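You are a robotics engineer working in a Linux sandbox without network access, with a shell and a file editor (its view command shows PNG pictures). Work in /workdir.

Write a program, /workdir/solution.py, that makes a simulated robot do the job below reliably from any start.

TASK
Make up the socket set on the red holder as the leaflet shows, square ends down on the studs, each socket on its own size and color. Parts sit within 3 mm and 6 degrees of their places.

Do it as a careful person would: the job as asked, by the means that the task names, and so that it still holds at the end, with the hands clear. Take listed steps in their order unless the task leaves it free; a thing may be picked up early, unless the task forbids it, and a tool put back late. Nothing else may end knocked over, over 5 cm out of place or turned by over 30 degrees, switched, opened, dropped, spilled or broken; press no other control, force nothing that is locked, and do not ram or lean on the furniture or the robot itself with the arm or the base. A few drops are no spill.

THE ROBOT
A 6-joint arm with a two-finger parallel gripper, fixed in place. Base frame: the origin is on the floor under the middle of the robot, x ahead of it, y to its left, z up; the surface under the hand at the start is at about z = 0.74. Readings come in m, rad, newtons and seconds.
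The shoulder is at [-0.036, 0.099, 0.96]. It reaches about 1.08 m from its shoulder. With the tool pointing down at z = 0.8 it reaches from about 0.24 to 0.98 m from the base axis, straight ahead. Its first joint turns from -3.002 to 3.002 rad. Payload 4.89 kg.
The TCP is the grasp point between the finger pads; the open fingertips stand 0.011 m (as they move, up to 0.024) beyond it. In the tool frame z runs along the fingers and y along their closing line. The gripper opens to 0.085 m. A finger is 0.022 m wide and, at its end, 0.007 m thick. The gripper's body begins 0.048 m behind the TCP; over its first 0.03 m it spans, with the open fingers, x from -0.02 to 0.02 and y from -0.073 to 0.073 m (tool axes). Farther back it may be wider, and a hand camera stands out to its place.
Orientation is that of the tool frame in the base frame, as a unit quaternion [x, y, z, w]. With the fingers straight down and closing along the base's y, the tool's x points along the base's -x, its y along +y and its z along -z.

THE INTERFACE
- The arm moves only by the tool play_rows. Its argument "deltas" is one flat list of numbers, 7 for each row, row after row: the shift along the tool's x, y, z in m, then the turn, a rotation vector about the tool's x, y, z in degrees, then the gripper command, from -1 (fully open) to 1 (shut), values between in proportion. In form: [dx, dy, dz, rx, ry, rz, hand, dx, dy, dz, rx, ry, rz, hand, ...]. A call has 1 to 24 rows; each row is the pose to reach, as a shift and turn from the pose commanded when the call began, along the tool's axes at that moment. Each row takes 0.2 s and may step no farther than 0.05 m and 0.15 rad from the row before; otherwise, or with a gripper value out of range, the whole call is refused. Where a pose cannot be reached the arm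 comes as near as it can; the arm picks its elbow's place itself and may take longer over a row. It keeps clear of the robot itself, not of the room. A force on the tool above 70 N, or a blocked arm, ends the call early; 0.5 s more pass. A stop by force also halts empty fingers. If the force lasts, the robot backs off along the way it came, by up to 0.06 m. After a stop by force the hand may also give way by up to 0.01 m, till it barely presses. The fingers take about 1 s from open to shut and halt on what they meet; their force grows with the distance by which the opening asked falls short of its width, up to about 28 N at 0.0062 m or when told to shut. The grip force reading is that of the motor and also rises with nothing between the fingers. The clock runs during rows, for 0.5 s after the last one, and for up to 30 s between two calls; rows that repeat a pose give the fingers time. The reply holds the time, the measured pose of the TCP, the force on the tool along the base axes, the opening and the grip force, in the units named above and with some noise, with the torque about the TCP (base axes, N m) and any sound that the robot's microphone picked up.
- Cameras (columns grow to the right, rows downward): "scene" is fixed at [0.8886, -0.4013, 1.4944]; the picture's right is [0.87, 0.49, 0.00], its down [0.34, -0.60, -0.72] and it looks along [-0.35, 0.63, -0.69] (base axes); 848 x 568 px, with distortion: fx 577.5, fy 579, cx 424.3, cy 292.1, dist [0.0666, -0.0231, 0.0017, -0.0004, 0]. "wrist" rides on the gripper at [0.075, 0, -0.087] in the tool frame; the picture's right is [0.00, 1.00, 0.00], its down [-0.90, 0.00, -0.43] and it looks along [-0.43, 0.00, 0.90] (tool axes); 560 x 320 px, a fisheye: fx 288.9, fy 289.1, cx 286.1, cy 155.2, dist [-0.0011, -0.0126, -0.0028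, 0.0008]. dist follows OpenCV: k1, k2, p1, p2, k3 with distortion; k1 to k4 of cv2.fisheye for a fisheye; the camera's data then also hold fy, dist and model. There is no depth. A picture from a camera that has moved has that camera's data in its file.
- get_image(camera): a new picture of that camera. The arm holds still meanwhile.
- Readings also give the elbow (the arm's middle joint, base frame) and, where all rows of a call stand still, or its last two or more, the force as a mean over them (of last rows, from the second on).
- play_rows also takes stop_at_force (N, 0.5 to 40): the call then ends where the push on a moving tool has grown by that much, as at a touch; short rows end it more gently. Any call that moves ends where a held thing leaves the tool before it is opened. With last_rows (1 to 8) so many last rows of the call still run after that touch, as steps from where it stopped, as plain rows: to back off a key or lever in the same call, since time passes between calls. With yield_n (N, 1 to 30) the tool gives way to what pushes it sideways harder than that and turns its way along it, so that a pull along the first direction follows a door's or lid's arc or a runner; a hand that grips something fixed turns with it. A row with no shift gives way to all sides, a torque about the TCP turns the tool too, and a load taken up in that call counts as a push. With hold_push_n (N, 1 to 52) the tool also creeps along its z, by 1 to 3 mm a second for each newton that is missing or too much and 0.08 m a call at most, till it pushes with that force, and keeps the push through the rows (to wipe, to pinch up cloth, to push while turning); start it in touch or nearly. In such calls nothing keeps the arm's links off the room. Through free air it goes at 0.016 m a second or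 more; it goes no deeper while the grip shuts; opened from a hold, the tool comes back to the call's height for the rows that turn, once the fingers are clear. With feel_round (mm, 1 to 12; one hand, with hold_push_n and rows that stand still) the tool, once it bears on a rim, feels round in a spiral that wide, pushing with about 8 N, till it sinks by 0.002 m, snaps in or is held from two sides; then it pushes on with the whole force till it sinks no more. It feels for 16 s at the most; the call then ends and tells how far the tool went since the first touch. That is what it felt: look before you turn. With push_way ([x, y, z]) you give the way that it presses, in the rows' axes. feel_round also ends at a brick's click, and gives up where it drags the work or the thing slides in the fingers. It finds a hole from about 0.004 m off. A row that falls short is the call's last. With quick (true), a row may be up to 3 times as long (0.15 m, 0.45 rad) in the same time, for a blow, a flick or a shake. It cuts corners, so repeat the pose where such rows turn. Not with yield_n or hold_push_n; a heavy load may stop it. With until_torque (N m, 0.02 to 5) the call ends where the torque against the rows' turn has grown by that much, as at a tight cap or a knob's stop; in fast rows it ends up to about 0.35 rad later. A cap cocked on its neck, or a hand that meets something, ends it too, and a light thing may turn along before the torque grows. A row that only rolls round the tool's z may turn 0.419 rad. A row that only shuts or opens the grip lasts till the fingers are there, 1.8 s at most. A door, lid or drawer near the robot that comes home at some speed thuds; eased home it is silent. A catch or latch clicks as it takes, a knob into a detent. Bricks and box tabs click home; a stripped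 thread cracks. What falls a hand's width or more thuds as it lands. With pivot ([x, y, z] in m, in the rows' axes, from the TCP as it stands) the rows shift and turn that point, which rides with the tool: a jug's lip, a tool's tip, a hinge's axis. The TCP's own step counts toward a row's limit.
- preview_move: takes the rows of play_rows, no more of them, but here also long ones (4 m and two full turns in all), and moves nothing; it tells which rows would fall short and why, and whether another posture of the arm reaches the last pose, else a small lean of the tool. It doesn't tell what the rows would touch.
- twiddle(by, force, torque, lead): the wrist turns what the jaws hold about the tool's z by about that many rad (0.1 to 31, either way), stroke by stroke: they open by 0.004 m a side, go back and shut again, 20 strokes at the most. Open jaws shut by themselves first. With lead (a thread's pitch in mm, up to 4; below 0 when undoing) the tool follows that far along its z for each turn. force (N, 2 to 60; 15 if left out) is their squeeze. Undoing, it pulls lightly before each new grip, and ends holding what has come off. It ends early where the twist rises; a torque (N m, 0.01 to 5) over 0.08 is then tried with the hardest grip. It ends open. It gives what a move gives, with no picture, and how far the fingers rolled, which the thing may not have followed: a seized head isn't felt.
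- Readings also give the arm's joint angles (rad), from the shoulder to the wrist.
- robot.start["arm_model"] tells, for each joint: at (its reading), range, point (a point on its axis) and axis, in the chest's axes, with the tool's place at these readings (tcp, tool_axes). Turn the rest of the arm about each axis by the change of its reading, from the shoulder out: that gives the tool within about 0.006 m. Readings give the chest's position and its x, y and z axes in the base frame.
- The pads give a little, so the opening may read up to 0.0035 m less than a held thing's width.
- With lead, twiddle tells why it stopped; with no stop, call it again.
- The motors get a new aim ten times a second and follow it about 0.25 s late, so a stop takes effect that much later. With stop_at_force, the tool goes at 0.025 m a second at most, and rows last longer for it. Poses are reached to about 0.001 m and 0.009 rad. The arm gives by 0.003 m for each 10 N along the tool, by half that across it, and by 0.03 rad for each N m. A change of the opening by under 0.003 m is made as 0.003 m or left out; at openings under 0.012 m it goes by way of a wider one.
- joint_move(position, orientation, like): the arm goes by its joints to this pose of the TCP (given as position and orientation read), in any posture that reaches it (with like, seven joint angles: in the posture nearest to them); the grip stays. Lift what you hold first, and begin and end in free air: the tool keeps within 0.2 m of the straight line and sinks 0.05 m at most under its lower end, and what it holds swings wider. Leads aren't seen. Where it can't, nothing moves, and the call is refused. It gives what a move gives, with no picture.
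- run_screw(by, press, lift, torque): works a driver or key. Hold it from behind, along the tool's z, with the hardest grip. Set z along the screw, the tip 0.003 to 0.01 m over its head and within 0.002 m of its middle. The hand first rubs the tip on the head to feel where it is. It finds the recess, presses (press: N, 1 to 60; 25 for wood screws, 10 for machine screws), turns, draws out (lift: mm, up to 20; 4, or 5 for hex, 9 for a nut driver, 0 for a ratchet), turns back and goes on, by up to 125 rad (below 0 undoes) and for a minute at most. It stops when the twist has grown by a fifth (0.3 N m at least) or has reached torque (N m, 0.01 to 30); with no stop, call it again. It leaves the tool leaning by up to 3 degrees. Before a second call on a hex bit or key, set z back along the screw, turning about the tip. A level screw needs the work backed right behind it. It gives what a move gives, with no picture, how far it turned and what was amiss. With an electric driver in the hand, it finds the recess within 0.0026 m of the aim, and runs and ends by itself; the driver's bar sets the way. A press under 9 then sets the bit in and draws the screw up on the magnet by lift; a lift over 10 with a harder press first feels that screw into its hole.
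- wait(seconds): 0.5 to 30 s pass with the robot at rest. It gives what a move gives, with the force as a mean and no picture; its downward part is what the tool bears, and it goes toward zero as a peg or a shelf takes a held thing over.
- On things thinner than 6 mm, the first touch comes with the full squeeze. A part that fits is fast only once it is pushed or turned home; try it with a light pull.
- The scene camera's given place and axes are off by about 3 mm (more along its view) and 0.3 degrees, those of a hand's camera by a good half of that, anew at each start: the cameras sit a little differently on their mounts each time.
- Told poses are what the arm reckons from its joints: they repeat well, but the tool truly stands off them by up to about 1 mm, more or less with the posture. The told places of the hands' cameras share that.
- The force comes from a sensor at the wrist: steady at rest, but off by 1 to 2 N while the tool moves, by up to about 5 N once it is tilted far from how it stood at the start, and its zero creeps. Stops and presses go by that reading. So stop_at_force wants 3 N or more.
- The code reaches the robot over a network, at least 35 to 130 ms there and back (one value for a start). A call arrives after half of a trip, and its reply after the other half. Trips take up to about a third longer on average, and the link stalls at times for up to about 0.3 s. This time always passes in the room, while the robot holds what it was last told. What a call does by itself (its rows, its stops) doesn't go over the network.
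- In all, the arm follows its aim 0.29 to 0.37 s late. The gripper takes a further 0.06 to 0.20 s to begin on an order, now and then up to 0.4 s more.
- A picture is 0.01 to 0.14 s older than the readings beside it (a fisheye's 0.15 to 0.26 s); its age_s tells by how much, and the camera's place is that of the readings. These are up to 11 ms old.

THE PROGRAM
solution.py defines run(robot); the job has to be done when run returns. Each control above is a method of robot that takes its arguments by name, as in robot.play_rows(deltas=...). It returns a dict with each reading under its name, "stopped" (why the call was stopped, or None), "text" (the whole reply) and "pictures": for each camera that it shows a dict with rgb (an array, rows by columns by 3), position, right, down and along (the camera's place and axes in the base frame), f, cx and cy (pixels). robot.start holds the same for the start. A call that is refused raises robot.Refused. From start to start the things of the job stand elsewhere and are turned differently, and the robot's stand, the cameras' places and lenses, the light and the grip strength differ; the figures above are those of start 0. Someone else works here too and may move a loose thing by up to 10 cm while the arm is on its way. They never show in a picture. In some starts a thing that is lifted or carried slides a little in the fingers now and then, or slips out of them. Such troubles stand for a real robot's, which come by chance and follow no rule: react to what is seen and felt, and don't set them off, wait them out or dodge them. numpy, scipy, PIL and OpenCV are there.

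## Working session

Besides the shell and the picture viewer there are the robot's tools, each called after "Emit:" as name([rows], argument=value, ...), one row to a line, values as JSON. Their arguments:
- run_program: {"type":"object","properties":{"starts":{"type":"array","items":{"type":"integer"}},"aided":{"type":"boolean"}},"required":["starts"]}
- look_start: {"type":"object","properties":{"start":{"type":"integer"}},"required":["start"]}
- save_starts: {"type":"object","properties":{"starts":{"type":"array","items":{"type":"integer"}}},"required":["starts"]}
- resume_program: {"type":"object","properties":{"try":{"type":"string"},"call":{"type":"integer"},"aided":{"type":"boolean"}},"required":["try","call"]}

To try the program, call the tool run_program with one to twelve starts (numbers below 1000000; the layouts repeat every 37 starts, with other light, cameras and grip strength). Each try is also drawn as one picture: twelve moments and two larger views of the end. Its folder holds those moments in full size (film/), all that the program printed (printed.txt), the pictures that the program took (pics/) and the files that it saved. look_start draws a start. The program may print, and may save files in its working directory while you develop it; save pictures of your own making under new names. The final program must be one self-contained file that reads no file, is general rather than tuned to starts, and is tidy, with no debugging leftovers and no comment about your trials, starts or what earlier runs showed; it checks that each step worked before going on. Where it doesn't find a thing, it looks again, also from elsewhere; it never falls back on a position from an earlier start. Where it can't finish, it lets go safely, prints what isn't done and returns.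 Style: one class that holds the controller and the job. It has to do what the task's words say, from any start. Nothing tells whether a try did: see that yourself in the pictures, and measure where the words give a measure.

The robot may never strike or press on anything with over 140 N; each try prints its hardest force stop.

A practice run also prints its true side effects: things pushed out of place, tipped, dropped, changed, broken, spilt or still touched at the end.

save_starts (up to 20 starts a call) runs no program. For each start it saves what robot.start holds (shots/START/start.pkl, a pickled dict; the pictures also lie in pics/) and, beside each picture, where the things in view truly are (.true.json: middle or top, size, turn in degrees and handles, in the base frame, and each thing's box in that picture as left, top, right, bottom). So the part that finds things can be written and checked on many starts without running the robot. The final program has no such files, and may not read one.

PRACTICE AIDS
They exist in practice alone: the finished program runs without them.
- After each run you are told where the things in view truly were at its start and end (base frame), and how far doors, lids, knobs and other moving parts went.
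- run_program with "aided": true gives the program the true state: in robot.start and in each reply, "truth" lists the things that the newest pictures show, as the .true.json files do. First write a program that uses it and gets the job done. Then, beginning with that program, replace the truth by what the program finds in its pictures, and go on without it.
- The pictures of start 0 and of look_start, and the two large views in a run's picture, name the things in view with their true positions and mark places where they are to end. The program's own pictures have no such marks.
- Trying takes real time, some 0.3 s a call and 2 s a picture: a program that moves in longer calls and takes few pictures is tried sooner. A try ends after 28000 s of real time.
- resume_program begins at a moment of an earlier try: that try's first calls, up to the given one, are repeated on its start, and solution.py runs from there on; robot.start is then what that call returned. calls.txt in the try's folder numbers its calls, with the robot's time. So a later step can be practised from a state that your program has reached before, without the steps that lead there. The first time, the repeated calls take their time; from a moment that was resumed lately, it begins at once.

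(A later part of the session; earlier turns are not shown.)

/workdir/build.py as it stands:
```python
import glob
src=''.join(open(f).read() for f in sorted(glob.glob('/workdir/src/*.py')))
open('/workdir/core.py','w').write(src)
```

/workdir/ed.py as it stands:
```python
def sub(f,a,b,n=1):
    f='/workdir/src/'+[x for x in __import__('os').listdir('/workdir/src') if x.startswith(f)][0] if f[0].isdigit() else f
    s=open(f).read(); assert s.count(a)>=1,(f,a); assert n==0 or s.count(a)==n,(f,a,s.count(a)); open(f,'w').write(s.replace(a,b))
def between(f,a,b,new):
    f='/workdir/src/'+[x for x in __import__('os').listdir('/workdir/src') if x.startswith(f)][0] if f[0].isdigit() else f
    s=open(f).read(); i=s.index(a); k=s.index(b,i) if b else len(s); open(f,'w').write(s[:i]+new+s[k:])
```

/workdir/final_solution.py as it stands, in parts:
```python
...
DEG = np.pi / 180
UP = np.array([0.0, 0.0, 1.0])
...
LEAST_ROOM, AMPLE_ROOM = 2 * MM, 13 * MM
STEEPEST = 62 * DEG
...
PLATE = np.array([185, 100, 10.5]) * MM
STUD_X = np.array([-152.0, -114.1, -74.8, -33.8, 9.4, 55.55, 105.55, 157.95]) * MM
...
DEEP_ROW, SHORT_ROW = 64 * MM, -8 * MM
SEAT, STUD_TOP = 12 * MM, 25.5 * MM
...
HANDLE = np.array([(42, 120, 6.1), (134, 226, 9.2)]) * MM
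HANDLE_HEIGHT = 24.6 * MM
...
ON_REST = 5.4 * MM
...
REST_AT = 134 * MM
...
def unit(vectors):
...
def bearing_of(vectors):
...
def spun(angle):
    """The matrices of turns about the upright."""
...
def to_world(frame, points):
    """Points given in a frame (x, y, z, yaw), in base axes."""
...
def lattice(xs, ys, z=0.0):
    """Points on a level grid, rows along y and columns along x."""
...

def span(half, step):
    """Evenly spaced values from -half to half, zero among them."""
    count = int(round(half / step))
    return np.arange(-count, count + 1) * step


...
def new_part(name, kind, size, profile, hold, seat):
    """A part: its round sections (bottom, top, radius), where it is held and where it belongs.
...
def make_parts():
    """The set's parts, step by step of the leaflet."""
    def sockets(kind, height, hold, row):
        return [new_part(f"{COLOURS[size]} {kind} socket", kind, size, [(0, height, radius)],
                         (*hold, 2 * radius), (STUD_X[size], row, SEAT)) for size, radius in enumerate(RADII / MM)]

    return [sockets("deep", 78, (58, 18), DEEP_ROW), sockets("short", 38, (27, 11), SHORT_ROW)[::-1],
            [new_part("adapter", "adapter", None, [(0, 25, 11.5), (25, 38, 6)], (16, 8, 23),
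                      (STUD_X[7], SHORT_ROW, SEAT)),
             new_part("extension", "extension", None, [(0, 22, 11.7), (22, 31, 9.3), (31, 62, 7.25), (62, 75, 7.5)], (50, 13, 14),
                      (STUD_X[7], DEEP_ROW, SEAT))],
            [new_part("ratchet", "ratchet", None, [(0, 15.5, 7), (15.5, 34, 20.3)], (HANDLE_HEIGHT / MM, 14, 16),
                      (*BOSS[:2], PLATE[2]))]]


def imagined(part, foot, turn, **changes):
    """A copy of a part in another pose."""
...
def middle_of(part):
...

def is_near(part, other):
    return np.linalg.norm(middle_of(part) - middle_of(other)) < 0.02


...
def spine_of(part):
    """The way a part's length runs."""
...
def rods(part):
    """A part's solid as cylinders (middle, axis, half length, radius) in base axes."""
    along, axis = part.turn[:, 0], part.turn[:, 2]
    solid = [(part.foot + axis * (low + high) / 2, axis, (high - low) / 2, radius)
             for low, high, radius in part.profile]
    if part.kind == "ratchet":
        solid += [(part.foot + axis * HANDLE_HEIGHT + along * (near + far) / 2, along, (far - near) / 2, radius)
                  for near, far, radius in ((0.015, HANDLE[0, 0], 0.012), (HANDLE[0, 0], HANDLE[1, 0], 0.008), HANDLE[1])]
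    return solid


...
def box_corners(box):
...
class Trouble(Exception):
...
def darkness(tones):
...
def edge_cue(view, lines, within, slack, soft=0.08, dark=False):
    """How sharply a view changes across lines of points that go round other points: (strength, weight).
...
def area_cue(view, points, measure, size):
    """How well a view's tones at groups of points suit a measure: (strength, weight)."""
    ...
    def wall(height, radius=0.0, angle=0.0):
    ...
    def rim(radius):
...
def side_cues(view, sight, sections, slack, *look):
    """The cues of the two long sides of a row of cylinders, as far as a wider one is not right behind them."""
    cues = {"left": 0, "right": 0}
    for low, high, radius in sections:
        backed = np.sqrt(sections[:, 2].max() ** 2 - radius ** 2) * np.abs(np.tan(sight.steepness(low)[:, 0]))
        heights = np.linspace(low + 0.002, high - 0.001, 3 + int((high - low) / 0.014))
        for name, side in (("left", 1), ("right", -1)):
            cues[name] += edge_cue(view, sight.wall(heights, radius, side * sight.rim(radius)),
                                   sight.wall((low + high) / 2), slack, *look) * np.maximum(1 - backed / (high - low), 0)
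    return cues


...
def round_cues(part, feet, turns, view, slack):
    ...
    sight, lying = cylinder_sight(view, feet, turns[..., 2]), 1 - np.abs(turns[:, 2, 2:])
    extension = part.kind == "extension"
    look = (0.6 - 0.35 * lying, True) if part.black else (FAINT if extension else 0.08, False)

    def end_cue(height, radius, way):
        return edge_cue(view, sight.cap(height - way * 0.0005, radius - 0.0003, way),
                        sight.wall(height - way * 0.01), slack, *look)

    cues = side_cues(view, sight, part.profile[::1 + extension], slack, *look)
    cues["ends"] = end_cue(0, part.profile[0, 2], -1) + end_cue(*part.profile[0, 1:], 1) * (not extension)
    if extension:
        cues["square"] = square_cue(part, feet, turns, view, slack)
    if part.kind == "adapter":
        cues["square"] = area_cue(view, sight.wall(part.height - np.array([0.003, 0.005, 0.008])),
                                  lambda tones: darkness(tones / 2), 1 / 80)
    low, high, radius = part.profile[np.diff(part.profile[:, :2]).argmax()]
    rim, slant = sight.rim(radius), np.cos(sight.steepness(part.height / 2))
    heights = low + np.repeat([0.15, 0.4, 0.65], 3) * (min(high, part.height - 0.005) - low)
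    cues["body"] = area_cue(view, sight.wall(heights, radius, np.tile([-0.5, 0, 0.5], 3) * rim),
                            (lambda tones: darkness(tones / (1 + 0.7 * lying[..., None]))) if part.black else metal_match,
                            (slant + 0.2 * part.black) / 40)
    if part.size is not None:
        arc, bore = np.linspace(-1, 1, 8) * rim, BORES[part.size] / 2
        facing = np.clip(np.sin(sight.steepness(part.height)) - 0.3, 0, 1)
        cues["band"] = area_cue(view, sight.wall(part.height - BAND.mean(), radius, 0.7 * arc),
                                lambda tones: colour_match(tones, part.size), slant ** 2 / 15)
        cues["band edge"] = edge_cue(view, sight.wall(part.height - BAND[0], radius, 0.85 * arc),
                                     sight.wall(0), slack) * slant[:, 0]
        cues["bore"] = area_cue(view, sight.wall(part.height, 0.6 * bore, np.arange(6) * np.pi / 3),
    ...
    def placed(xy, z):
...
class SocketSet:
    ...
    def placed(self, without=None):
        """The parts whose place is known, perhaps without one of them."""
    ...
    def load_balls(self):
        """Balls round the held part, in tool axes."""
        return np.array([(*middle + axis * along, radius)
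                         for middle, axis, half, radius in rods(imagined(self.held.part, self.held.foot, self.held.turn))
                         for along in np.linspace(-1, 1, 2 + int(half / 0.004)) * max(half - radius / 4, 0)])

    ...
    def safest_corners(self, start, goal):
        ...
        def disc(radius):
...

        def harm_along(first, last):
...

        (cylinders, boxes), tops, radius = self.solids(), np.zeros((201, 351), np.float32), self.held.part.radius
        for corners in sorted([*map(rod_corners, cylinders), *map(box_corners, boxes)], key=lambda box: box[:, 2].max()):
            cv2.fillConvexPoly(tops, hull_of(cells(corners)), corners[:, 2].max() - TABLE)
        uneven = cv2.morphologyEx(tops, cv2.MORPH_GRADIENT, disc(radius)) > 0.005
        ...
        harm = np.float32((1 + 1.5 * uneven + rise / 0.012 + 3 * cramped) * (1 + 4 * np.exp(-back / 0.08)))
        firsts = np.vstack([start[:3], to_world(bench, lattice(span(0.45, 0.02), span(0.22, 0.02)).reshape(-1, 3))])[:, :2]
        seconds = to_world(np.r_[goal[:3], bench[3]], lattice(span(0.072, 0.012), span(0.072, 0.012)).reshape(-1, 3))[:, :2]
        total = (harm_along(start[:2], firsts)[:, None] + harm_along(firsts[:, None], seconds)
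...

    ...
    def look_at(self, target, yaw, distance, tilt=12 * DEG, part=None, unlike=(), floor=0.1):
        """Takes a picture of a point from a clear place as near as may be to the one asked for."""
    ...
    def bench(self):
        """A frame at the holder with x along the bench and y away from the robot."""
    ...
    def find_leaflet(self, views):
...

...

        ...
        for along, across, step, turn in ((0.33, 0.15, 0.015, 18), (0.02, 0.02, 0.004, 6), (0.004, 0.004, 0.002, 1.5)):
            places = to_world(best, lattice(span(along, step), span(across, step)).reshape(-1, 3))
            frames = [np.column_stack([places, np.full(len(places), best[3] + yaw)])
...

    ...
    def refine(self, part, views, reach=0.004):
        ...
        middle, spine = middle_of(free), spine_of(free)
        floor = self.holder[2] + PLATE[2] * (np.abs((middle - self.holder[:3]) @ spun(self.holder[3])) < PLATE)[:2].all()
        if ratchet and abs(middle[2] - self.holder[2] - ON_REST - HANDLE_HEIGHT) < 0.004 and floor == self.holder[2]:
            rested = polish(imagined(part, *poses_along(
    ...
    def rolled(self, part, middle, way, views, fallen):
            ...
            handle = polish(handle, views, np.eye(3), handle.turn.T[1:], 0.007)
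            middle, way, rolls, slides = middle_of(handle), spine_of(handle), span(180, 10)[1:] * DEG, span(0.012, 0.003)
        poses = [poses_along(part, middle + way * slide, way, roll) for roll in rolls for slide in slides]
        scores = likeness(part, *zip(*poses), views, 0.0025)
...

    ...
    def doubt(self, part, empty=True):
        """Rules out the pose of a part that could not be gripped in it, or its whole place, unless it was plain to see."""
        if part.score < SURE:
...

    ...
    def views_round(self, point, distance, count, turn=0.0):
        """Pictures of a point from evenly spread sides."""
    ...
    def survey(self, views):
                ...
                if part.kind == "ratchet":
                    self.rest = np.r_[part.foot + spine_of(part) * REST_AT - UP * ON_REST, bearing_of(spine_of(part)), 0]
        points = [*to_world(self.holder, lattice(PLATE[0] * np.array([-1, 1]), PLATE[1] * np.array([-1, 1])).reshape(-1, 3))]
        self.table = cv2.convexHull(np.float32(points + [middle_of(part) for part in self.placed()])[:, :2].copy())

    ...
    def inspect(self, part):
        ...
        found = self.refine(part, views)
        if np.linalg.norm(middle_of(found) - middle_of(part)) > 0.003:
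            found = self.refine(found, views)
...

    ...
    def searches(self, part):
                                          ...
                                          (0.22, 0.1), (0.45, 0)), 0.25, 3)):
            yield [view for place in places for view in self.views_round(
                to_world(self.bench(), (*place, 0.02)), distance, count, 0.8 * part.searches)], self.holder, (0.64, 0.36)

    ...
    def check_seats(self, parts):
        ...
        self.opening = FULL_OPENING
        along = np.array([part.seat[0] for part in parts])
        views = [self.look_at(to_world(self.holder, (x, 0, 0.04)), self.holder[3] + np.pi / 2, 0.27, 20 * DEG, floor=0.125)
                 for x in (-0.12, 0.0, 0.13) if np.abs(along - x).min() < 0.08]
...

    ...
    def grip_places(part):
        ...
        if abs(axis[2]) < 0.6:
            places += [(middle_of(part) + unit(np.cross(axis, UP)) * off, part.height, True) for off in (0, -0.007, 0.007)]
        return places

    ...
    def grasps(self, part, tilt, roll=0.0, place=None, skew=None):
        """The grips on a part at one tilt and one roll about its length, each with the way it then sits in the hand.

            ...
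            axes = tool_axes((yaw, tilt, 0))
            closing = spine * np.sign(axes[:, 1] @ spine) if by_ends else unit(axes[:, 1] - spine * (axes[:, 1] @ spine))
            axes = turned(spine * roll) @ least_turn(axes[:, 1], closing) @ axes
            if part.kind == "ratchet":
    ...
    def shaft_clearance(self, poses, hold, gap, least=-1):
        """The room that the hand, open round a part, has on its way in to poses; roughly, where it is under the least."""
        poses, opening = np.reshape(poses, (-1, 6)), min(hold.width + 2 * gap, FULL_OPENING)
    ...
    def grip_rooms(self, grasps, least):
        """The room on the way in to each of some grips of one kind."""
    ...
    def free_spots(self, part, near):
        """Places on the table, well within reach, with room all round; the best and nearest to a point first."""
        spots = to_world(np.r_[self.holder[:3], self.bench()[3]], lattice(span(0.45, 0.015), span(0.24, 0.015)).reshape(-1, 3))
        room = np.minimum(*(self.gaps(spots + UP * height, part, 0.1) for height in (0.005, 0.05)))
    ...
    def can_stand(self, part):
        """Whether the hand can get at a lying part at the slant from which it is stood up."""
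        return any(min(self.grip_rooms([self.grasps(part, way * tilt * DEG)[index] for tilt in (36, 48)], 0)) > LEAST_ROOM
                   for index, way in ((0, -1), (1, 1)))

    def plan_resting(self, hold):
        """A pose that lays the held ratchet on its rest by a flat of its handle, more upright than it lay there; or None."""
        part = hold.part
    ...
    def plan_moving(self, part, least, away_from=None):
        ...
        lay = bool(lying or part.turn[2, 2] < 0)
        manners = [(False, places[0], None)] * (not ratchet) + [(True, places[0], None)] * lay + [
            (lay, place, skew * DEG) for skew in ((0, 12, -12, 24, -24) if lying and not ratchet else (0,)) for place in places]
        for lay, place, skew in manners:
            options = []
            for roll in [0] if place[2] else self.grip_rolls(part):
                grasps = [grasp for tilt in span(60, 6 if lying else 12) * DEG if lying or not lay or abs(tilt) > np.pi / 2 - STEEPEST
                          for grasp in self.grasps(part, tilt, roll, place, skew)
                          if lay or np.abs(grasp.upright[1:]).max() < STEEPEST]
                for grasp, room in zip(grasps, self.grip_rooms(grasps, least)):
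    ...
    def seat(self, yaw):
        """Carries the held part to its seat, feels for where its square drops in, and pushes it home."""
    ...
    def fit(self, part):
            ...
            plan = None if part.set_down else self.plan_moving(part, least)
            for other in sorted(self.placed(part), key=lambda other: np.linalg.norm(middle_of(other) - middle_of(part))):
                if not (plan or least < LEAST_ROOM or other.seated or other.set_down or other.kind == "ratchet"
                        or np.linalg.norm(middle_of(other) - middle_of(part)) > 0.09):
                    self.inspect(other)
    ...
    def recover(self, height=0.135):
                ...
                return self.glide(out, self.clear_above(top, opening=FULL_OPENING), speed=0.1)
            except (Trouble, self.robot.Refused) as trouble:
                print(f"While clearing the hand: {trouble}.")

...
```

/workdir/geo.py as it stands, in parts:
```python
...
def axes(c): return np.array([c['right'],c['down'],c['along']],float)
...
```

```bash
cd /workdir && python - <<'EOF'
from ed import *
sub('00','''def span(half, step):''','''def patch_of(frame, half_length, half_width, step):
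    """Evenly spaced points on a level rectangle round a frame."""
    return to_world(frame, lattice(span(half_length, step), span(half_width, step)).reshape(-1, 3))


def span(half, step):''')
sub('10','''             new_part("extension", "extension", None, [(0, 22, 11.7), (22, 31, 9.3), (31, 62, 7.25), (62, 75, 7.5)], (50, 13, 14),
                      (STUD_X[7], DEEP_ROW, SEAT))],''','''             new_part("extension", "extension", None, [(0, 22, 11.7), (22, 31, 9.3), (31, 62, 7.25), (62, 75, 7.5)],
                      (50, 13, 14), (STUD_X[7], DEEP_ROW, SEAT))],''')
sub('10','''        solid += [(part.foot + axis * HANDLE_HEIGHT + along * (near + far) / 2, along, (far - near) / 2, radius)
                  for near, far, radius in ((0.015, HANDLE[0, 0], 0.012), (HANDLE[0, 0], HANDLE[1, 0], 0.008), HANDLE[1])]''',
'''        sections = (0.015, HANDLE[0, 0], 0.012), (HANDLE[0, 0], HANDLE[1, 0], 0.008), HANDLE[1]
        solid += [(part.foot + axis * HANDLE_HEIGHT + along * (near + far) / 2, along, (far - near) / 2, radius)
                  for near, far, radius in sections]''')
sub('10','''def is_near(part, other):
    return np.linalg.norm(middle_of(part) - middle_of(other)) < 0.02''','''def apart(part, other):
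    return np.linalg.norm(middle_of(part) - middle_of(other))


def is_near(part, other):
    return apart(part, other) < 0.02''')
sub('15','''            cues[name] += edge_cue(view, sight.wall(heights, radius, side * sight.rim(radius)),
                                   sight.wall((low + high) / 2), slack, *look) * np.maximum(1 - backed / (high - low), 0)''',
'''            cues[name] += np.maximum(1 - backed / (high - low), 0) * edge_cue(
                view, sight.wall(heights, radius, side * sight.rim(radius)), sight.wall((low + high) / 2), slack, *look)''')
sub('15','''    cues["body"] = area_cue(view, sight.wall(heights, radius, np.tile([-0.5, 0, 0.5], 3) * rim),
                            (lambda tones: darkness(tones / (1 + 0.7 * lying[..., None]))) if part.black else metal_match,
                            (slant + 0.2 * part.black) / 40)''','''    cues["body"] = area_cue(view, sight.wall(heights, radius, np.tile([-0.5, 0, 0.5], 3) * rim),
                            black_match if part.black else metal_match, (slant + 0.2 * part.black) / 40)''')
sub('15','''    cues = side_cues(view, sight, part.profile[::1 + extension], slack, *look)''','''    def black_match(tones):
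        return darkness(tones / (1 + 0.7 * lying[..., None]))

    cues = side_cues(view, sight, part.profile[::1 + extension], slack, *look)''')
sub('20','''        return np.array([(*middle + axis * along, radius)
                         for middle, axis, half, radius in rods(imagined(self.held.part, self.held.foot, self.held.turn))
''','''        load = imagined(self.held.part, self.held.foot, self.held.turn)
        return np.array([(*middle + axis * along, radius) for middle, axis, half, radius in rods(load)
''')
sub('20','''        for corners in sorted([*map(rod_corners, cylinders), *map(box_corners, boxes)], key=lambda box: box[:, 2].max()):
''','''        shapes = [*map(rod_corners, cylinders), *map(box_corners, boxes)]
        for corners in sorted(shapes, key=lambda shape: shape[:, 2].max()):
''')
sub('20','''to_world(bench, lattice(span(0.45, 0.02), span(0.22, 0.02)).reshape(-1, 3))''','''patch_of(bench, 0.45, 0.22, 0.02)''')
sub('20','''to_world(np.r_[goal[:3], bench[3]], lattice(span(0.072, 0.012), span(0.072, 0.012)).reshape(-1, 3))''','''patch_of(np.r_[goal[:3], bench[3]], 0.072, 0.072, 0.012)''')
sub('40','''to_world(best, lattice(span(along, step), span(across, step)).reshape(-1, 3))''','''patch_of(best, along, across, step)''')
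sub('45','''        floor = self.holder[2] + PLATE[2] * (np.abs((middle - self.holder[:3]) @ spun(self.holder[3])) < PLATE)[:2].all()
        if ratchet and abs(middle[2] - self.holder[2] - ON_REST - HANDLE_HEIGHT) < 0.004 and floor == self.holder[2]:''',
'''        on_plate = (np.abs((middle - self.holder[:3]) @ spun(self.holder[3])) < PLATE)[:2].all()
        floor = self.holder[2] + PLATE[2] * on_plate
        if ratchet and not on_plate and abs(middle[2] - floor - ON_REST - HANDLE_HEIGHT) < 0.004:''')
sub('45','''            middle, way, rolls, slides = middle_of(handle), spine_of(handle), span(180, 10)[1:] * DEG, span(0.012, 0.003)
''','''            middle, way = middle_of(handle), spine_of(handle)
            rolls, slides = span(180, 10)[1:] * DEG, span(0.012, 0.003)
''')
sub('50','''"""Rules out the pose of a part that could not be gripped in it, or its whole place, unless it was plain to see."""''','''"""Rules out the pose in which a part could not be gripped, or its whole place, unless it was plain to see."""''')
sub('50','''                    self.rest = np.r_[part.foot + spine_of(part) * REST_AT - UP * ON_REST, bearing_of(spine_of(part)), 0]
        points = [*to_world(self.holder, lattice(PLATE[0] * np.array([-1, 1]), PLATE[1] * np.array([-1, 1])).reshape(-1, 3))]
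''','''                    handle = spine_of(part)
                    self.rest = np.r_[part.foot + handle * REST_AT - UP * ON_REST, bearing_of(handle), 0]
        points = [*box_corners((self.holder[:3], spun(self.holder[3]), PLATE))]
''')
sub('50','''            yield [view for place in places for view in self.views_round(
                to_world(self.bench(), (*place, 0.02)), distance, count, 0.8 * part.searches)], self.holder, (0.64, 0.36)''',
'''            views = [view for place in places for view in self.views_round(
                to_world(self.bench(), (*place, 0.02)), distance, count, 0.8 * part.searches)]
            yield views, self.holder, (0.64, 0.36)''')
sub('50','''        along = np.array([part.seat[0] for part in parts])
        views = [self.look_at(to_world(self.holder, (x, 0, 0.04)), self.holder[3] + np.pi / 2, 0.27, 20 * DEG, floor=0.125)''',
'''        along, across = np.array([part.seat[0] for part in parts]), self.holder[3] + np.pi / 2
        views = [self.look_at(to_world(self.holder, (x, 0, 0.04)), across, 0.27, 20 * DEG, floor=0.125)''')
sub('50','''if np.linalg.norm(middle_of(found) - middle_of(part)) > 0.003:''','''if apart(found, part) > 0.003:''')
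sub('70','''            places += [(middle_of(part) + unit(np.cross(axis, UP)) * off, part.height, True) for off in (0, -0.007, 0.007)]''',
'''            across = unit(np.cross(axis, UP))
            places += [(middle_of(part) + across * off, part.height, True) for off in (0, -0.007, 0.007)]''')
sub('70','''            closing = spine * np.sign(axes[:, 1] @ spine) if by_ends else unit(axes[:, 1] - spine * (axes[:, 1] @ spine))
''','''            lengthwise = spine * (axes[:, 1] @ spine)
            closing = unit(lengthwise if by_ends else axes[:, 1] - lengthwise)
''')
sub('70','''"""The room that the hand, open round a part, has on its way in to poses; roughly, where it is under the least."""''','''"""The room that the open hand has on its way in to poses; only roughly where that is under the least."""''')
sub('70','''to_world(np.r_[self.holder[:3], self.bench()[3]], lattice(span(0.45, 0.015), span(0.24, 0.015)).reshape(-1, 3))''','''patch_of(np.r_[self.holder[:3], self.bench()[3]], 0.45, 0.24, 0.015)''')
sub('70','''        return any(min(self.grip_rooms([self.grasps(part, way * tilt * DEG)[index] for tilt in (36, 48)], 0)) > LEAST_ROOM
                   for index, way in ((0, -1), (1, 1)))''','''        sides = ([self.grasps(part, way * tilt * DEG)[index] for tilt in (36, 48)] for index, way in ((0, -1), (1, 1)))
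        return any(min(self.grip_rooms(grasps, 0)) > LEAST_ROOM for grasps in sides)''')
sub('70','''"""A pose that lays the held ratchet on its rest by a flat of its handle, more upright than it lay there; or None."""''','''"""A pose that lays the held ratchet on its rest, on a flat and more upright than it lay there; or None."""''')
sub('70','''        manners = [(False, places[0], None)] * (not ratchet) + [(True, places[0], None)] * lay + [
            (lay, place, skew * DEG) for skew in ((0, 12, -12, 24, -24) if lying and not ratchet else (0,)) for place in places]
        for lay, place, skew in manners:
            options = []
''','''        skews = np.array([0, 12, -12, 24, -24] if lying and not ratchet else [0]) * DEG
        manners = [(False, places[0], None)] * (not ratchet) + [(True, places[0], None)] * lay
        manners += [(lay, place, skew) for skew in skews for place in places]
        for lay, place, skew in manners:
            tilts = [tilt for tilt in span(60, 6 if lying else 12) * DEG
                     if lying or not lay or abs(tilt) > np.pi / 2 - STEEPEST]
            options = []
''')
sub('70','''                grasps = [grasp for tilt in span(60, 6 if lying else 12) * DEG if lying or not lay or abs(tilt) > np.pi / 2 - STEEPEST
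                          for grasp in self.grasps(part, tilt, roll, place, skew)
''','''                grasps = [grasp for tilt in tilts for grasp in self.grasps(part, tilt, roll, place, skew)
''')
sub('80','''            for other in sorted(self.placed(part), key=lambda other: np.linalg.norm(middle_of(other) - middle_of(part))):
                if not (plan or least < LEAST_ROOM or other.seated or other.set_down or other.kind == "ratchet"
                        or np.linalg.norm(middle_of(other) - middle_of(part)) > 0.09):''','''            for other in sorted(self.placed(part), key=lambda other: apart(other, part)):
                movable = not (other.seated or other.set_down or other.kind == "ratchet")
                if not plan and least == LEAST_ROOM and movable and apart(other, part) < 0.09:''')
EOF
python final.py; python - <<'EOF'
import ast,re
s=open('/workdir/final_solution.py').read(); t=ast.parse(s)
names=[n.name for n in ast.walk(t) if isinstance(n,ast.FunctionDef)]+[x.id for n in t.body if isinstance(n,ast.Assign) for tt in n.targets for x in ast.walk(tt) if isinstance(x,ast.Name)]
print('unused:',[n for n in names if len(re.findall(r'\b'+n+r'\b',s))<2])
# unused locals
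for f in ast.walk(t):
    if isinstance(f,ast.FunctionDef):
        st={n.id for n in ast.walk(f) if isinstance(n,ast.Name) and isinstance(n.ctx,ast.Store)}|{a.arg for a in f.args.args}
        ld={n.id for n in ast.walk(f) if isinstance(n,ast.Name) and isinstance(n.ctx,ast.Load)}
        if st-ld-{'_','self'}: print(f.name,st-ld-{'_','self'})
import builtins
allst={n.id for n in ast.walk(t) if isinstance(n,ast.Name) and isinstance(n.ctx,ast.Store)}|{a.arg for n in ast.walk(t) if isinstance(n,(ast.FunctionDef,ast.Lambda)) for a in n.args.args+[x for x in (n.args.vararg,n.args.kwarg) if x]+n.args.kwonlyargs}|set(names)|set(dir(builtins))
print('undefined',{n.id for n in ast.walk(t) if isinstance(n,ast.Name)}-allst)
EOF
```

```text
1962 lines; long: []
unused: ['__init__']
undefined {'least_squares', 'SocketSet', 'cv2', 'np', 'trouble', 'Rotation', 'Trouble', 'Record'}
```

```bash
cd /workdir && python - <<'EOF'
from ed import *
sub('80','''        except (Trouble, self.robot.Refused) as trouble:
            print(f"Stopped: {trouble}.")''','''        except Exception as trouble:
            print(f"Stopped: {trouble}.")''')
EOF
python final.py && cp final_solution.py solution.py && tail -100 solution.py && grep -n "#" solution.py
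```

```text
1962 lines; long: []
                    height = self.press(yaw, shift + drift + UP * rise)
                    if height > rise + 0.0045:
                        break
                part.seated = True
                self.set_holder(self.holder)
                return self.let_go(part, hold.width, RELEASE_GAP)
            if count == 0 or not stopped:
                rise = height - 0.0055
        raise Trouble(f"the {part.name} did not go onto its seat")

    # ---- The job ----

    def fit(self, part):
        """One step towards getting a part onto its seat: there directly, or else to a better place first."""
        if self.is_rest_tipped():
            self.stand_rest()
        self.inspect(part)
        for least in (LEAST_ROOM, 0, -0.003):
            if plan := self.plan_fitting(part, least):
                self.pick(plan[0])
                return self.seat(plan[1])
            plan = None if part.set_down else self.plan_moving(part, least)
            for other in sorted(self.placed(part), key=lambda other: apart(other, part)):
                movable = not (other.seated or other.set_down or other.kind == "ratchet")
                if not plan and least == LEAST_ROOM and movable and apart(other, part) < 0.09:
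                    self.inspect(other)
                    plan = self.plan_moving(other, least, middle_of(part))
            if plan:
                self.pick(plan[0])
                return self.put(plan[1])
        part.set_down = False
        self.doubt(part)
        raise Trouble(f"there is no room to grip the {part.name}")

    def recover(self, height=0.135):
        """Leaves the hand empty and above the parts. What it holds goes to a free spot, or else straight down."""
        for attempt in range(4):
            try:
                self.take_measured_pose()
                self.set_fingers(self.opening)
                if self.held:
                    self.glide(self.carrying(self.pose), speed=0.06)
                    part, there = self.held.part, middle_of(self.carried())
                    spots = self.free_spots(part, there)
                    for lay in (False, True) if attempt < 2 else ():
                        pose = self.held and self.plan_putting(self.held, self.pose, spots, lay)
                        if pose is not None:
                            self.put(pose)
                if self.held:
                    self.creep(self.pose - RISE * (heights_of(self.carried())[0] - TABLE), force=4)
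                    there, width = self.carried(), self.held.width
                    self.lose(self.held.part, middle_of(there))
                    self.let_go(there, width, RELEASE_GAP)
                out = self.pose + way_out(self.pose) * 0.02
                top = self.within_reach(np.r_[out[:2], max(out[2], TABLE + height), out[3:]])
                return self.glide(out, self.clear_above(top, opening=FULL_OPENING), speed=0.1)
            except (Trouble, self.robot.Refused) as trouble:
                print(f"While clearing the hand: {trouble}.")

    def make_up(self, step):
        """Seats the parts of one step of the leaflet, and looks whether they sit."""
        checked = False
        while True:
            lost = [part for part in self.parts if part.foot is None and part.searches < 3]
            waiting = [part for part in self.placed() if not part.seated and part.misses < 12
                       and any(part is other for other in step)]
            seated = [part for part in step if part.seated]
            try:
                if lost:
                    self.seek(lost[0])
                elif waiting:
                    part, checked = min(waiting, key=lambda part: part.misses // 4), False
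                    part.misses += 1
                    self.fit(part)
                elif checked or not seated:
                    return
                else:
                    checked = True
                    self.check_seats(seated)
            except (Trouble, self.robot.Refused) as trouble:
                print(f"Starting afresh: {trouble}.")
                self.recover()

    def work(self):
        try:
            self.survey(self.find_bench())
            for step in self.steps + [self.parts]:
                self.make_up(step)
            if self.is_rest_tipped():
                self.stand_rest()
        except Exception as trouble:
            print(f"Stopped: {trouble}.")
        self.recover(height=0.24)
        missing = [part.name for part in self.parts if not part.seated]
        missing += ["the ratchet's rest lies on its side"] * int(self.is_rest_tipped())
        print(f"Not done: {', '.join(missing)}." if missing else "The socket set is made up.")


def run(robot):
    SocketSet(robot).work()
20:# The robot.
29:GIVE = 0.15 * MM  # sideways, for each newton
31:# Likenesses of a part: below GONE it is not there, UNSEEN tells nothing, above PRESENT it seems to be
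32:# there and above SURE there is no need to look elsewhere.
35:# The contrast of the edges of the extension, which mirrors the table.
38:# The holder, in its own axes: x towards the large sizes, y towards the deep row, z from the table.
50:# The sockets, from the smallest to the largest.
58:# The ratchet in its own axes: the handle's sections (from, to, radius) and height, half the head's
59:# outline with its lower and upper face, the lever (x, z, radius), the point of balance, and the
60:# height of its foot while it lies on its rest.
70:# The ratchet's rest: how far along the handle its middle is, its blocks (their place along it and
71:# their half sizes) and the hue of its wood.
76:# The leaflet: its lean, and its dark red pictures as (left, right, bottom, top) on the board.
689:    # ---- The arm ----
791:    # ---- Keeping clear ----
956:    # ---- Pictures ----
1024:    # ---- The holder and the leaflet ----
1229:    # ---- Finding the parts ----
1530:    # ---- Planning a grip ----
1733:    # ---- Handling ----
1872:    # ---- The job ----
```

Emit:
run_program(starts=[74,77,80,83])

```text
start 74: the program ran to its end; ended at 1093 s after 431 calls; force stops 0; side effects: none; picture: runs/033_start74/film.png
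truly, at the start (base frame, m): socket holder middle [0.588, 0.249, 0.759], turned -46.0 degrees; red banded socket middle [0.386, 0.398, 0.759], turned 59.0 degrees; red banded deep socket middle [0.787, 0.053, 0.779], turned 122.0 degrees; orange banded socket middle [0.663, -0.124, 0.759], turned -12.0 degrees; orange banded deep socket middle [0.762, 0.002, 0.779], turned 21.0 degrees; yellow banded socket middle [0.4, 0.493, 0.759], turned 73.0 degrees; yellow banded deep socket middle [0.442, 0.091, 0.779], turned -120.0 degrees; green banded socket middle [0.358, 0.534, 0.759], turned 96.0 degrees; green banded deep socket middle [0.46, 0.544, 0.779], turned 130.0 degrees; blue banded socket middle [0.817, 0.092, 0.759], turned 146.0 degrees; blue banded deep socket middle [0.255, 0.292, 0.779], turned 102.0 degrees; purple banded socket middle [0.902, 0.159, 0.759], turned 135.0 degrees; purple banded deep socket middle [0.353, 0.355, 0.779], turned -51.0 degrees; white banded socket middle [0.887, 0.024, 0.759], turned -68.0 degrees; white banded deep socket middle [0.605, 0.43, 0.779], turned 139.0 degrees; square drive adapter middle [0.525, 0.504, 0.759], turned 154.0 degrees
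truly, at the end (base frame, m): socket holder middle [0.588, 0.249, 0.759], turned -46.0 degrees; red banded socket middle [0.476, 0.352, 0.771], turned 47.0 degrees; red banded deep socket middle [0.528, 0.402, 0.791], turned 137.0 degrees; orange banded socket middle [0.503, 0.325, 0.771], turned 47.0 degrees; orange banded deep socket middle [0.554, 0.375, 0.791], turned 47.0 degrees; yellow banded socket middle [0.53, 0.297, 0.771], turned 137.0 degrees; yellow banded deep socket middle [0.582, 0.347, 0.791], turned -43.0 degrees; green banded socket middle [0.559, 0.268, 0.771], turned 137.0 degrees; green banded deep socket middle [0.61, 0.318, 0.791], turned 137.0 degrees; blue banded socket middle [0.589, 0.237, 0.771], turned 137.0 degrees; blue banded deep socket middle [0.641, 0.287, 0.791], turned 47.0 degrees; purple banded socket middle [0.622, 0.204, 0.771], turned 47.0 degrees; purple banded deep socket middle [0.673, 0.254, 0.791], turned -43.0 degrees; white banded socket middle [0.657, 0.168, 0.771], turned -43.0 degrees; white banded deep socket middle [0.708, 0.218, 0.791], turned -137.0 degrees; square drive adapter middle [0.693, 0.13, 0.771], turned 137.0 degrees
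The socket set is made up.

start 77: the program ran to its end; ended at 1066 s after 422 calls; force stops 0; side effects: none; picture: runs/033_start77/film.png
truly, at the start (base frame, m): socket holder middle [0.741, 0.259, 0.759], turned -43.0 degrees; red banded socket middle [0.514, 0.261, 0.759], turned -138.0 degrees; red banded deep socket middle [0.83, -0.037, 0.779], turned -100.0 degrees; orange banded socket middle [0.837, -0.156, 0.759], turned 119.0 degrees; orange banded deep socket middle [1.02, -0.056, 0.779], turned 54.0 degrees; yellow banded socket middle [0.608, 0.441, 0.759], turned 134.0 degrees; yellow banded deep socket middle [0.887, 0.021, 0.779], turned 141.0 degrees; green banded socket middle [0.583, 0.603, 0.759], turned -166.0 degrees; green banded deep socket middle [0.45, 0.502, 0.779], turned 176.0 degrees; blue banded socket middle [0.756, -0.085, 0.759], turned 20.0 degrees; blue banded deep socket middle [0.308, 0.377, 0.779], turned 64.0 degrees; purple banded socket middle [0.996, 0.161, 0.759], turned -93.0 degrees; purple banded deep socket middle [0.638, 0.542, 0.779], turned 166.0 degrees; white banded socket middle [0.937, 0.086, 0.759], turned 50.0 degrees; white banded deep socket middle [0.525, 0.411, 0.779], turned -50.0 degrees; square drive adapter middle [0.39, 0.512, 0.759], turned 148.0 degrees
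truly, at the end (base frame, m): socket holder middle [0.741, 0.259, 0.759], turned -43.0 degrees; red banded socket middle [0.625, 0.358, 0.771], turned -131.0 degrees; red banded deep socket middle [0.675, 0.41, 0.791], turned -131.0 degrees; orange banded socket middle [0.652, 0.332, 0.771], turned 49.0 degrees; orange banded deep socket middle [0.702, 0.384, 0.791], turned -132.0 degrees; yellow banded socket middle [0.681, 0.305, 0.771], turned 49.0 degrees; yellow banded deep socket middle [0.73, 0.357, 0.791], turned 139.0 degrees; green banded socket middle [0.711, 0.277, 0.771], turned -131.0 degrees; green banded deep socket middle [0.76, 0.329, 0.791], turned -131.0 degrees; blue banded socket middle [0.742, 0.247, 0.771], turned -41.0 degrees; blue banded deep socket middle [0.792, 0.299, 0.791], turned 139.0 degrees; purple banded socket middle [0.776, 0.215, 0.771], turned -131.0 degrees; purple banded deep socket middle [0.825, 0.267, 0.791], turned -131.0 degrees; white banded socket middle [0.812, 0.18, 0.771], turned 47.0 degrees; white banded deep socket middle [0.861, 0.233, 0.791], turned -41.0 degrees; square drive adapter middle [0.85, 0.145, 0.771], turned 139.0 degrees
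Starting afresh: the yellow short socket is no longer where it was.
The socket set is made up.

start 80: the program ran to its end; ended at 1266 s after 490 calls; force stops 0; side effects: none; picture: runs/033_start80/film.png
truly, at the start (base frame, m): socket holder middle [0.735, 0.282, 0.759], turned 135.0 degrees; red banded socket middle [0.441, 0.474, 0.759], turned -22.0 degrees; red banded deep socket middle [0.915, 0.048, 0.779], turned -91.0 degrees; orange banded socket middle [0.91, 0.113, 0.759], turned -118.0 degrees; orange banded deep socket middle [1.058, 0.003, 0.779], turned 132.0 degrees; yellow banded socket middle [0.508, 0.28, 0.759], turned -164.0 degrees; yellow banded deep socket middle [0.888, -0.105, 0.779], turned -175.0 degrees; green banded socket middle [0.487, 0.339, 0.759], turned -157.0 degrees; green banded deep socket middle [0.519, 0.209, 0.779], turned -113.0 degrees; blue banded socket middle [0.877, -0.009, 0.759], turned 66.0 degrees; blue banded deep socket middle [0.523, 0.4, 0.779], turned 140.0 degrees; purple banded socket middle [0.845, 0.052, 0.759], turned 75.0 degrees; purple banded deep socket middle [0.511, 0.475, 0.779], turned -28.0 degrees; white banded socket middle [1.008, -0.054, 0.759], turned -50.0 degrees; white banded deep socket middle [0.439, 0.6, 0.779], turned 69.0 degrees; square drive adapter middle [0.449, 0.417, 0.759], turned -27.0 degrees
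truly, at the end (base frame, m): socket holder middle [0.735, 0.283, 0.759], turned 135.0 degrees; red banded socket middle [0.848, 0.18, 0.771], turned -43.0 degrees; red banded deep socket middle [0.797, 0.129, 0.791], turned -133.0 degrees; orange banded socket middle [0.821, 0.207, 0.771], turned -43.0 degrees; orange banded deep socket middle [0.77, 0.156, 0.791], turned 137.0 degrees; yellow banded socket middle [0.794, 0.235, 0.771], turned -133.0 degrees; yellow banded deep socket middle [0.742, 0.184, 0.791], turned -133.0 degrees; green banded socket middle [0.765, 0.264, 0.771], turned 137.0 degrees; green banded deep socket middle [0.714, 0.213, 0.791], turned -43.0 degrees; blue banded socket middle [0.734, 0.295, 0.771], turned -43.0 degrees; blue banded deep socket middle [0.683, 0.244, 0.791], turned 137.0 degrees; purple banded socket middle [0.702, 0.328, 0.771], turned 47.0 degrees; purple banded deep socket middle [0.651, 0.277, 0.791], turned -43.0 degrees; white banded socket middle [0.667, 0.363, 0.771], turned -133.0 degrees; white banded deep socket middle [0.616, 0.313, 0.791], turned 137.0 degrees; square drive adapter middle [0.63, 0.401, 0.771], turned 46.0 degrees
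Starting afresh: a neighbour of the yellow deep socket is no longer where it was.
Starting afresh: the purple deep socket slipped out of the fingers.
The socket set is made up.

start 83: the program ran to its end; ended at 1197 s after 479 calls; force stops 0; side effects: none; picture: runs/033_start83/film.png
truly, at the start (base frame, m): socket holder middle [0.667, 0.226, 0.759], turned -46.0 degrees; red banded socket middle [0.455, 0.458, 0.759], turned -53.0 degrees; red banded deep socket middle [0.774, -0.153, 0.779], turned 170.0 degrees; orange banded socket middle [1.004, 0.19, 0.759], turned 118.0 degrees; orange banded deep socket middle [0.859, 0.054, 0.779], turned -50.0 degrees; yellow banded socket middle [0.383, 0.253, 0.759], turned -145.0 degrees; yellow banded deep socket middle [0.991, 0.114, 0.779], turned 14.0 degrees; green banded socket middle [0.514, 0.611, 0.759], turned -59.0 degrees; green banded deep socket middle [0.413, 0.302, 0.779], turned -121.0 degrees; blue banded socket middle [0.746, 0.357, 0.759], turned 102.0 degrees; blue banded deep socket middle [0.274, 0.414, 0.779], turned 112.0 degrees; purple banded socket middle [0.895, 0.001, 0.759], turned -87.0 degrees; purple banded deep socket middle [0.545, 0.432, 0.779], turned 115.0 degrees; white banded socket middle [0.783, -0.079, 0.759], turned -121.0 degrees; white banded deep socket middle [0.502, 0.501, 0.779], turned 37.0 degrees; square drive adapter middle [0.582, 0.47, 0.759], turned 0.0 degrees
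truly, at the end (base frame, m): socket holder middle [0.667, 0.226, 0.759], turned -46.0 degrees; red banded socket middle [0.555, 0.329, 0.771], turned -43.0 degrees; red banded deep socket middle [0.607, 0.379, 0.791], turned 137.0 degrees; orange banded socket middle [0.581, 0.302, 0.771], turned 47.0 degrees; orange banded deep socket middle [0.633, 0.352, 0.791], turned -43.0 degrees; yellow banded socket middle [0.609, 0.274, 0.771], turned -133.0 degrees; yellow banded deep socket middle [0.66, 0.324, 0.791], turned 137.0 degrees; green banded socket middle [0.637, 0.245, 0.771], turned -43.0 degrees; green banded deep socket middle [0.689, 0.295, 0.791], turned -43.0 degrees; blue banded socket middle [0.668, 0.214, 0.771], turned 137.0 degrees; blue banded deep socket middle [0.719, 0.264, 0.791], turned 137.0 degrees; purple banded socket middle [0.7, 0.181, 0.771], turned -43.0 degrees; purple banded deep socket middle [0.751, 0.231, 0.791], turned 137.0 degrees; white banded socket middle [0.735, 0.145, 0.771], turned -133.0 degrees; white banded deep socket middle [0.786, 0.195, 0.791], turned 47.0 degrees; square drive adapter middle [0.771, 0.107, 0.771], turned -43.0 degrees
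Starting afresh: the purple deep socket slipped out of the fingers.
The socket set is made up.
```

```bash
cd /workdir && cat t_end.py && ls runs/033_start74 runs/033_start74/film && python t_end.py 033_start74 033_start77 033_start80 033_start83
```

```text
"last film frames of runs, side by side"
import sys,glob,cv2,numpy as np
ims=[]
for d in sorted(sum([glob.glob(f'/workdir/runs/{a}*') for a in sys.argv[1:]],[])):
    f=sorted(glob.glob(d+'/film/*.png'))[-1]; im=cv2.imread(f)
    r=(im[...,2].astype(int)-im[...,:2].max(-1)>45).astype(np.uint8); r=cv2.morphologyEx(r,cv2.MORPH_CLOSE,np.ones((9,9)))
    n,l,st,c=cv2.connectedComponentsWithStats(r); k=1+st[1:,4].argmax(); x,y=c[k].astype(int)
    im=cv2.copyMakeBorder(im,150,150,150,150,cv2.BORDER_CONSTANT)[y+150-105:y+150+95,x+150-125:x+150+125]
    im=cv2.resize(im,None,fx=1.6,fy=1.6,interpolation=cv2.INTER_CUBIC); cv2.putText(im,d.split('/')[-1],(4,14),0,0.5,(0,255,255),1); ims.append(im)
while len(ims)%4: ims.append(ims[0]*0)
cv2.imwrite('/workdir/v/a.png',np.vstack([np.hstack(ims[i:i+4]) for i in range(0,len(ims),4)]))
runs/033_start74:
calls.txt
film
film.png
pics
printed.txt
solution.py

runs/033_start74/film:
00_0s.png
01_38s.png
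02_113s.png
03_151s.png
04_195s.png
05_272s.png
06_343s.png
07_481s.png
08_598s.png
09_740s.png
10_1019s.png
11_1093s.png
```

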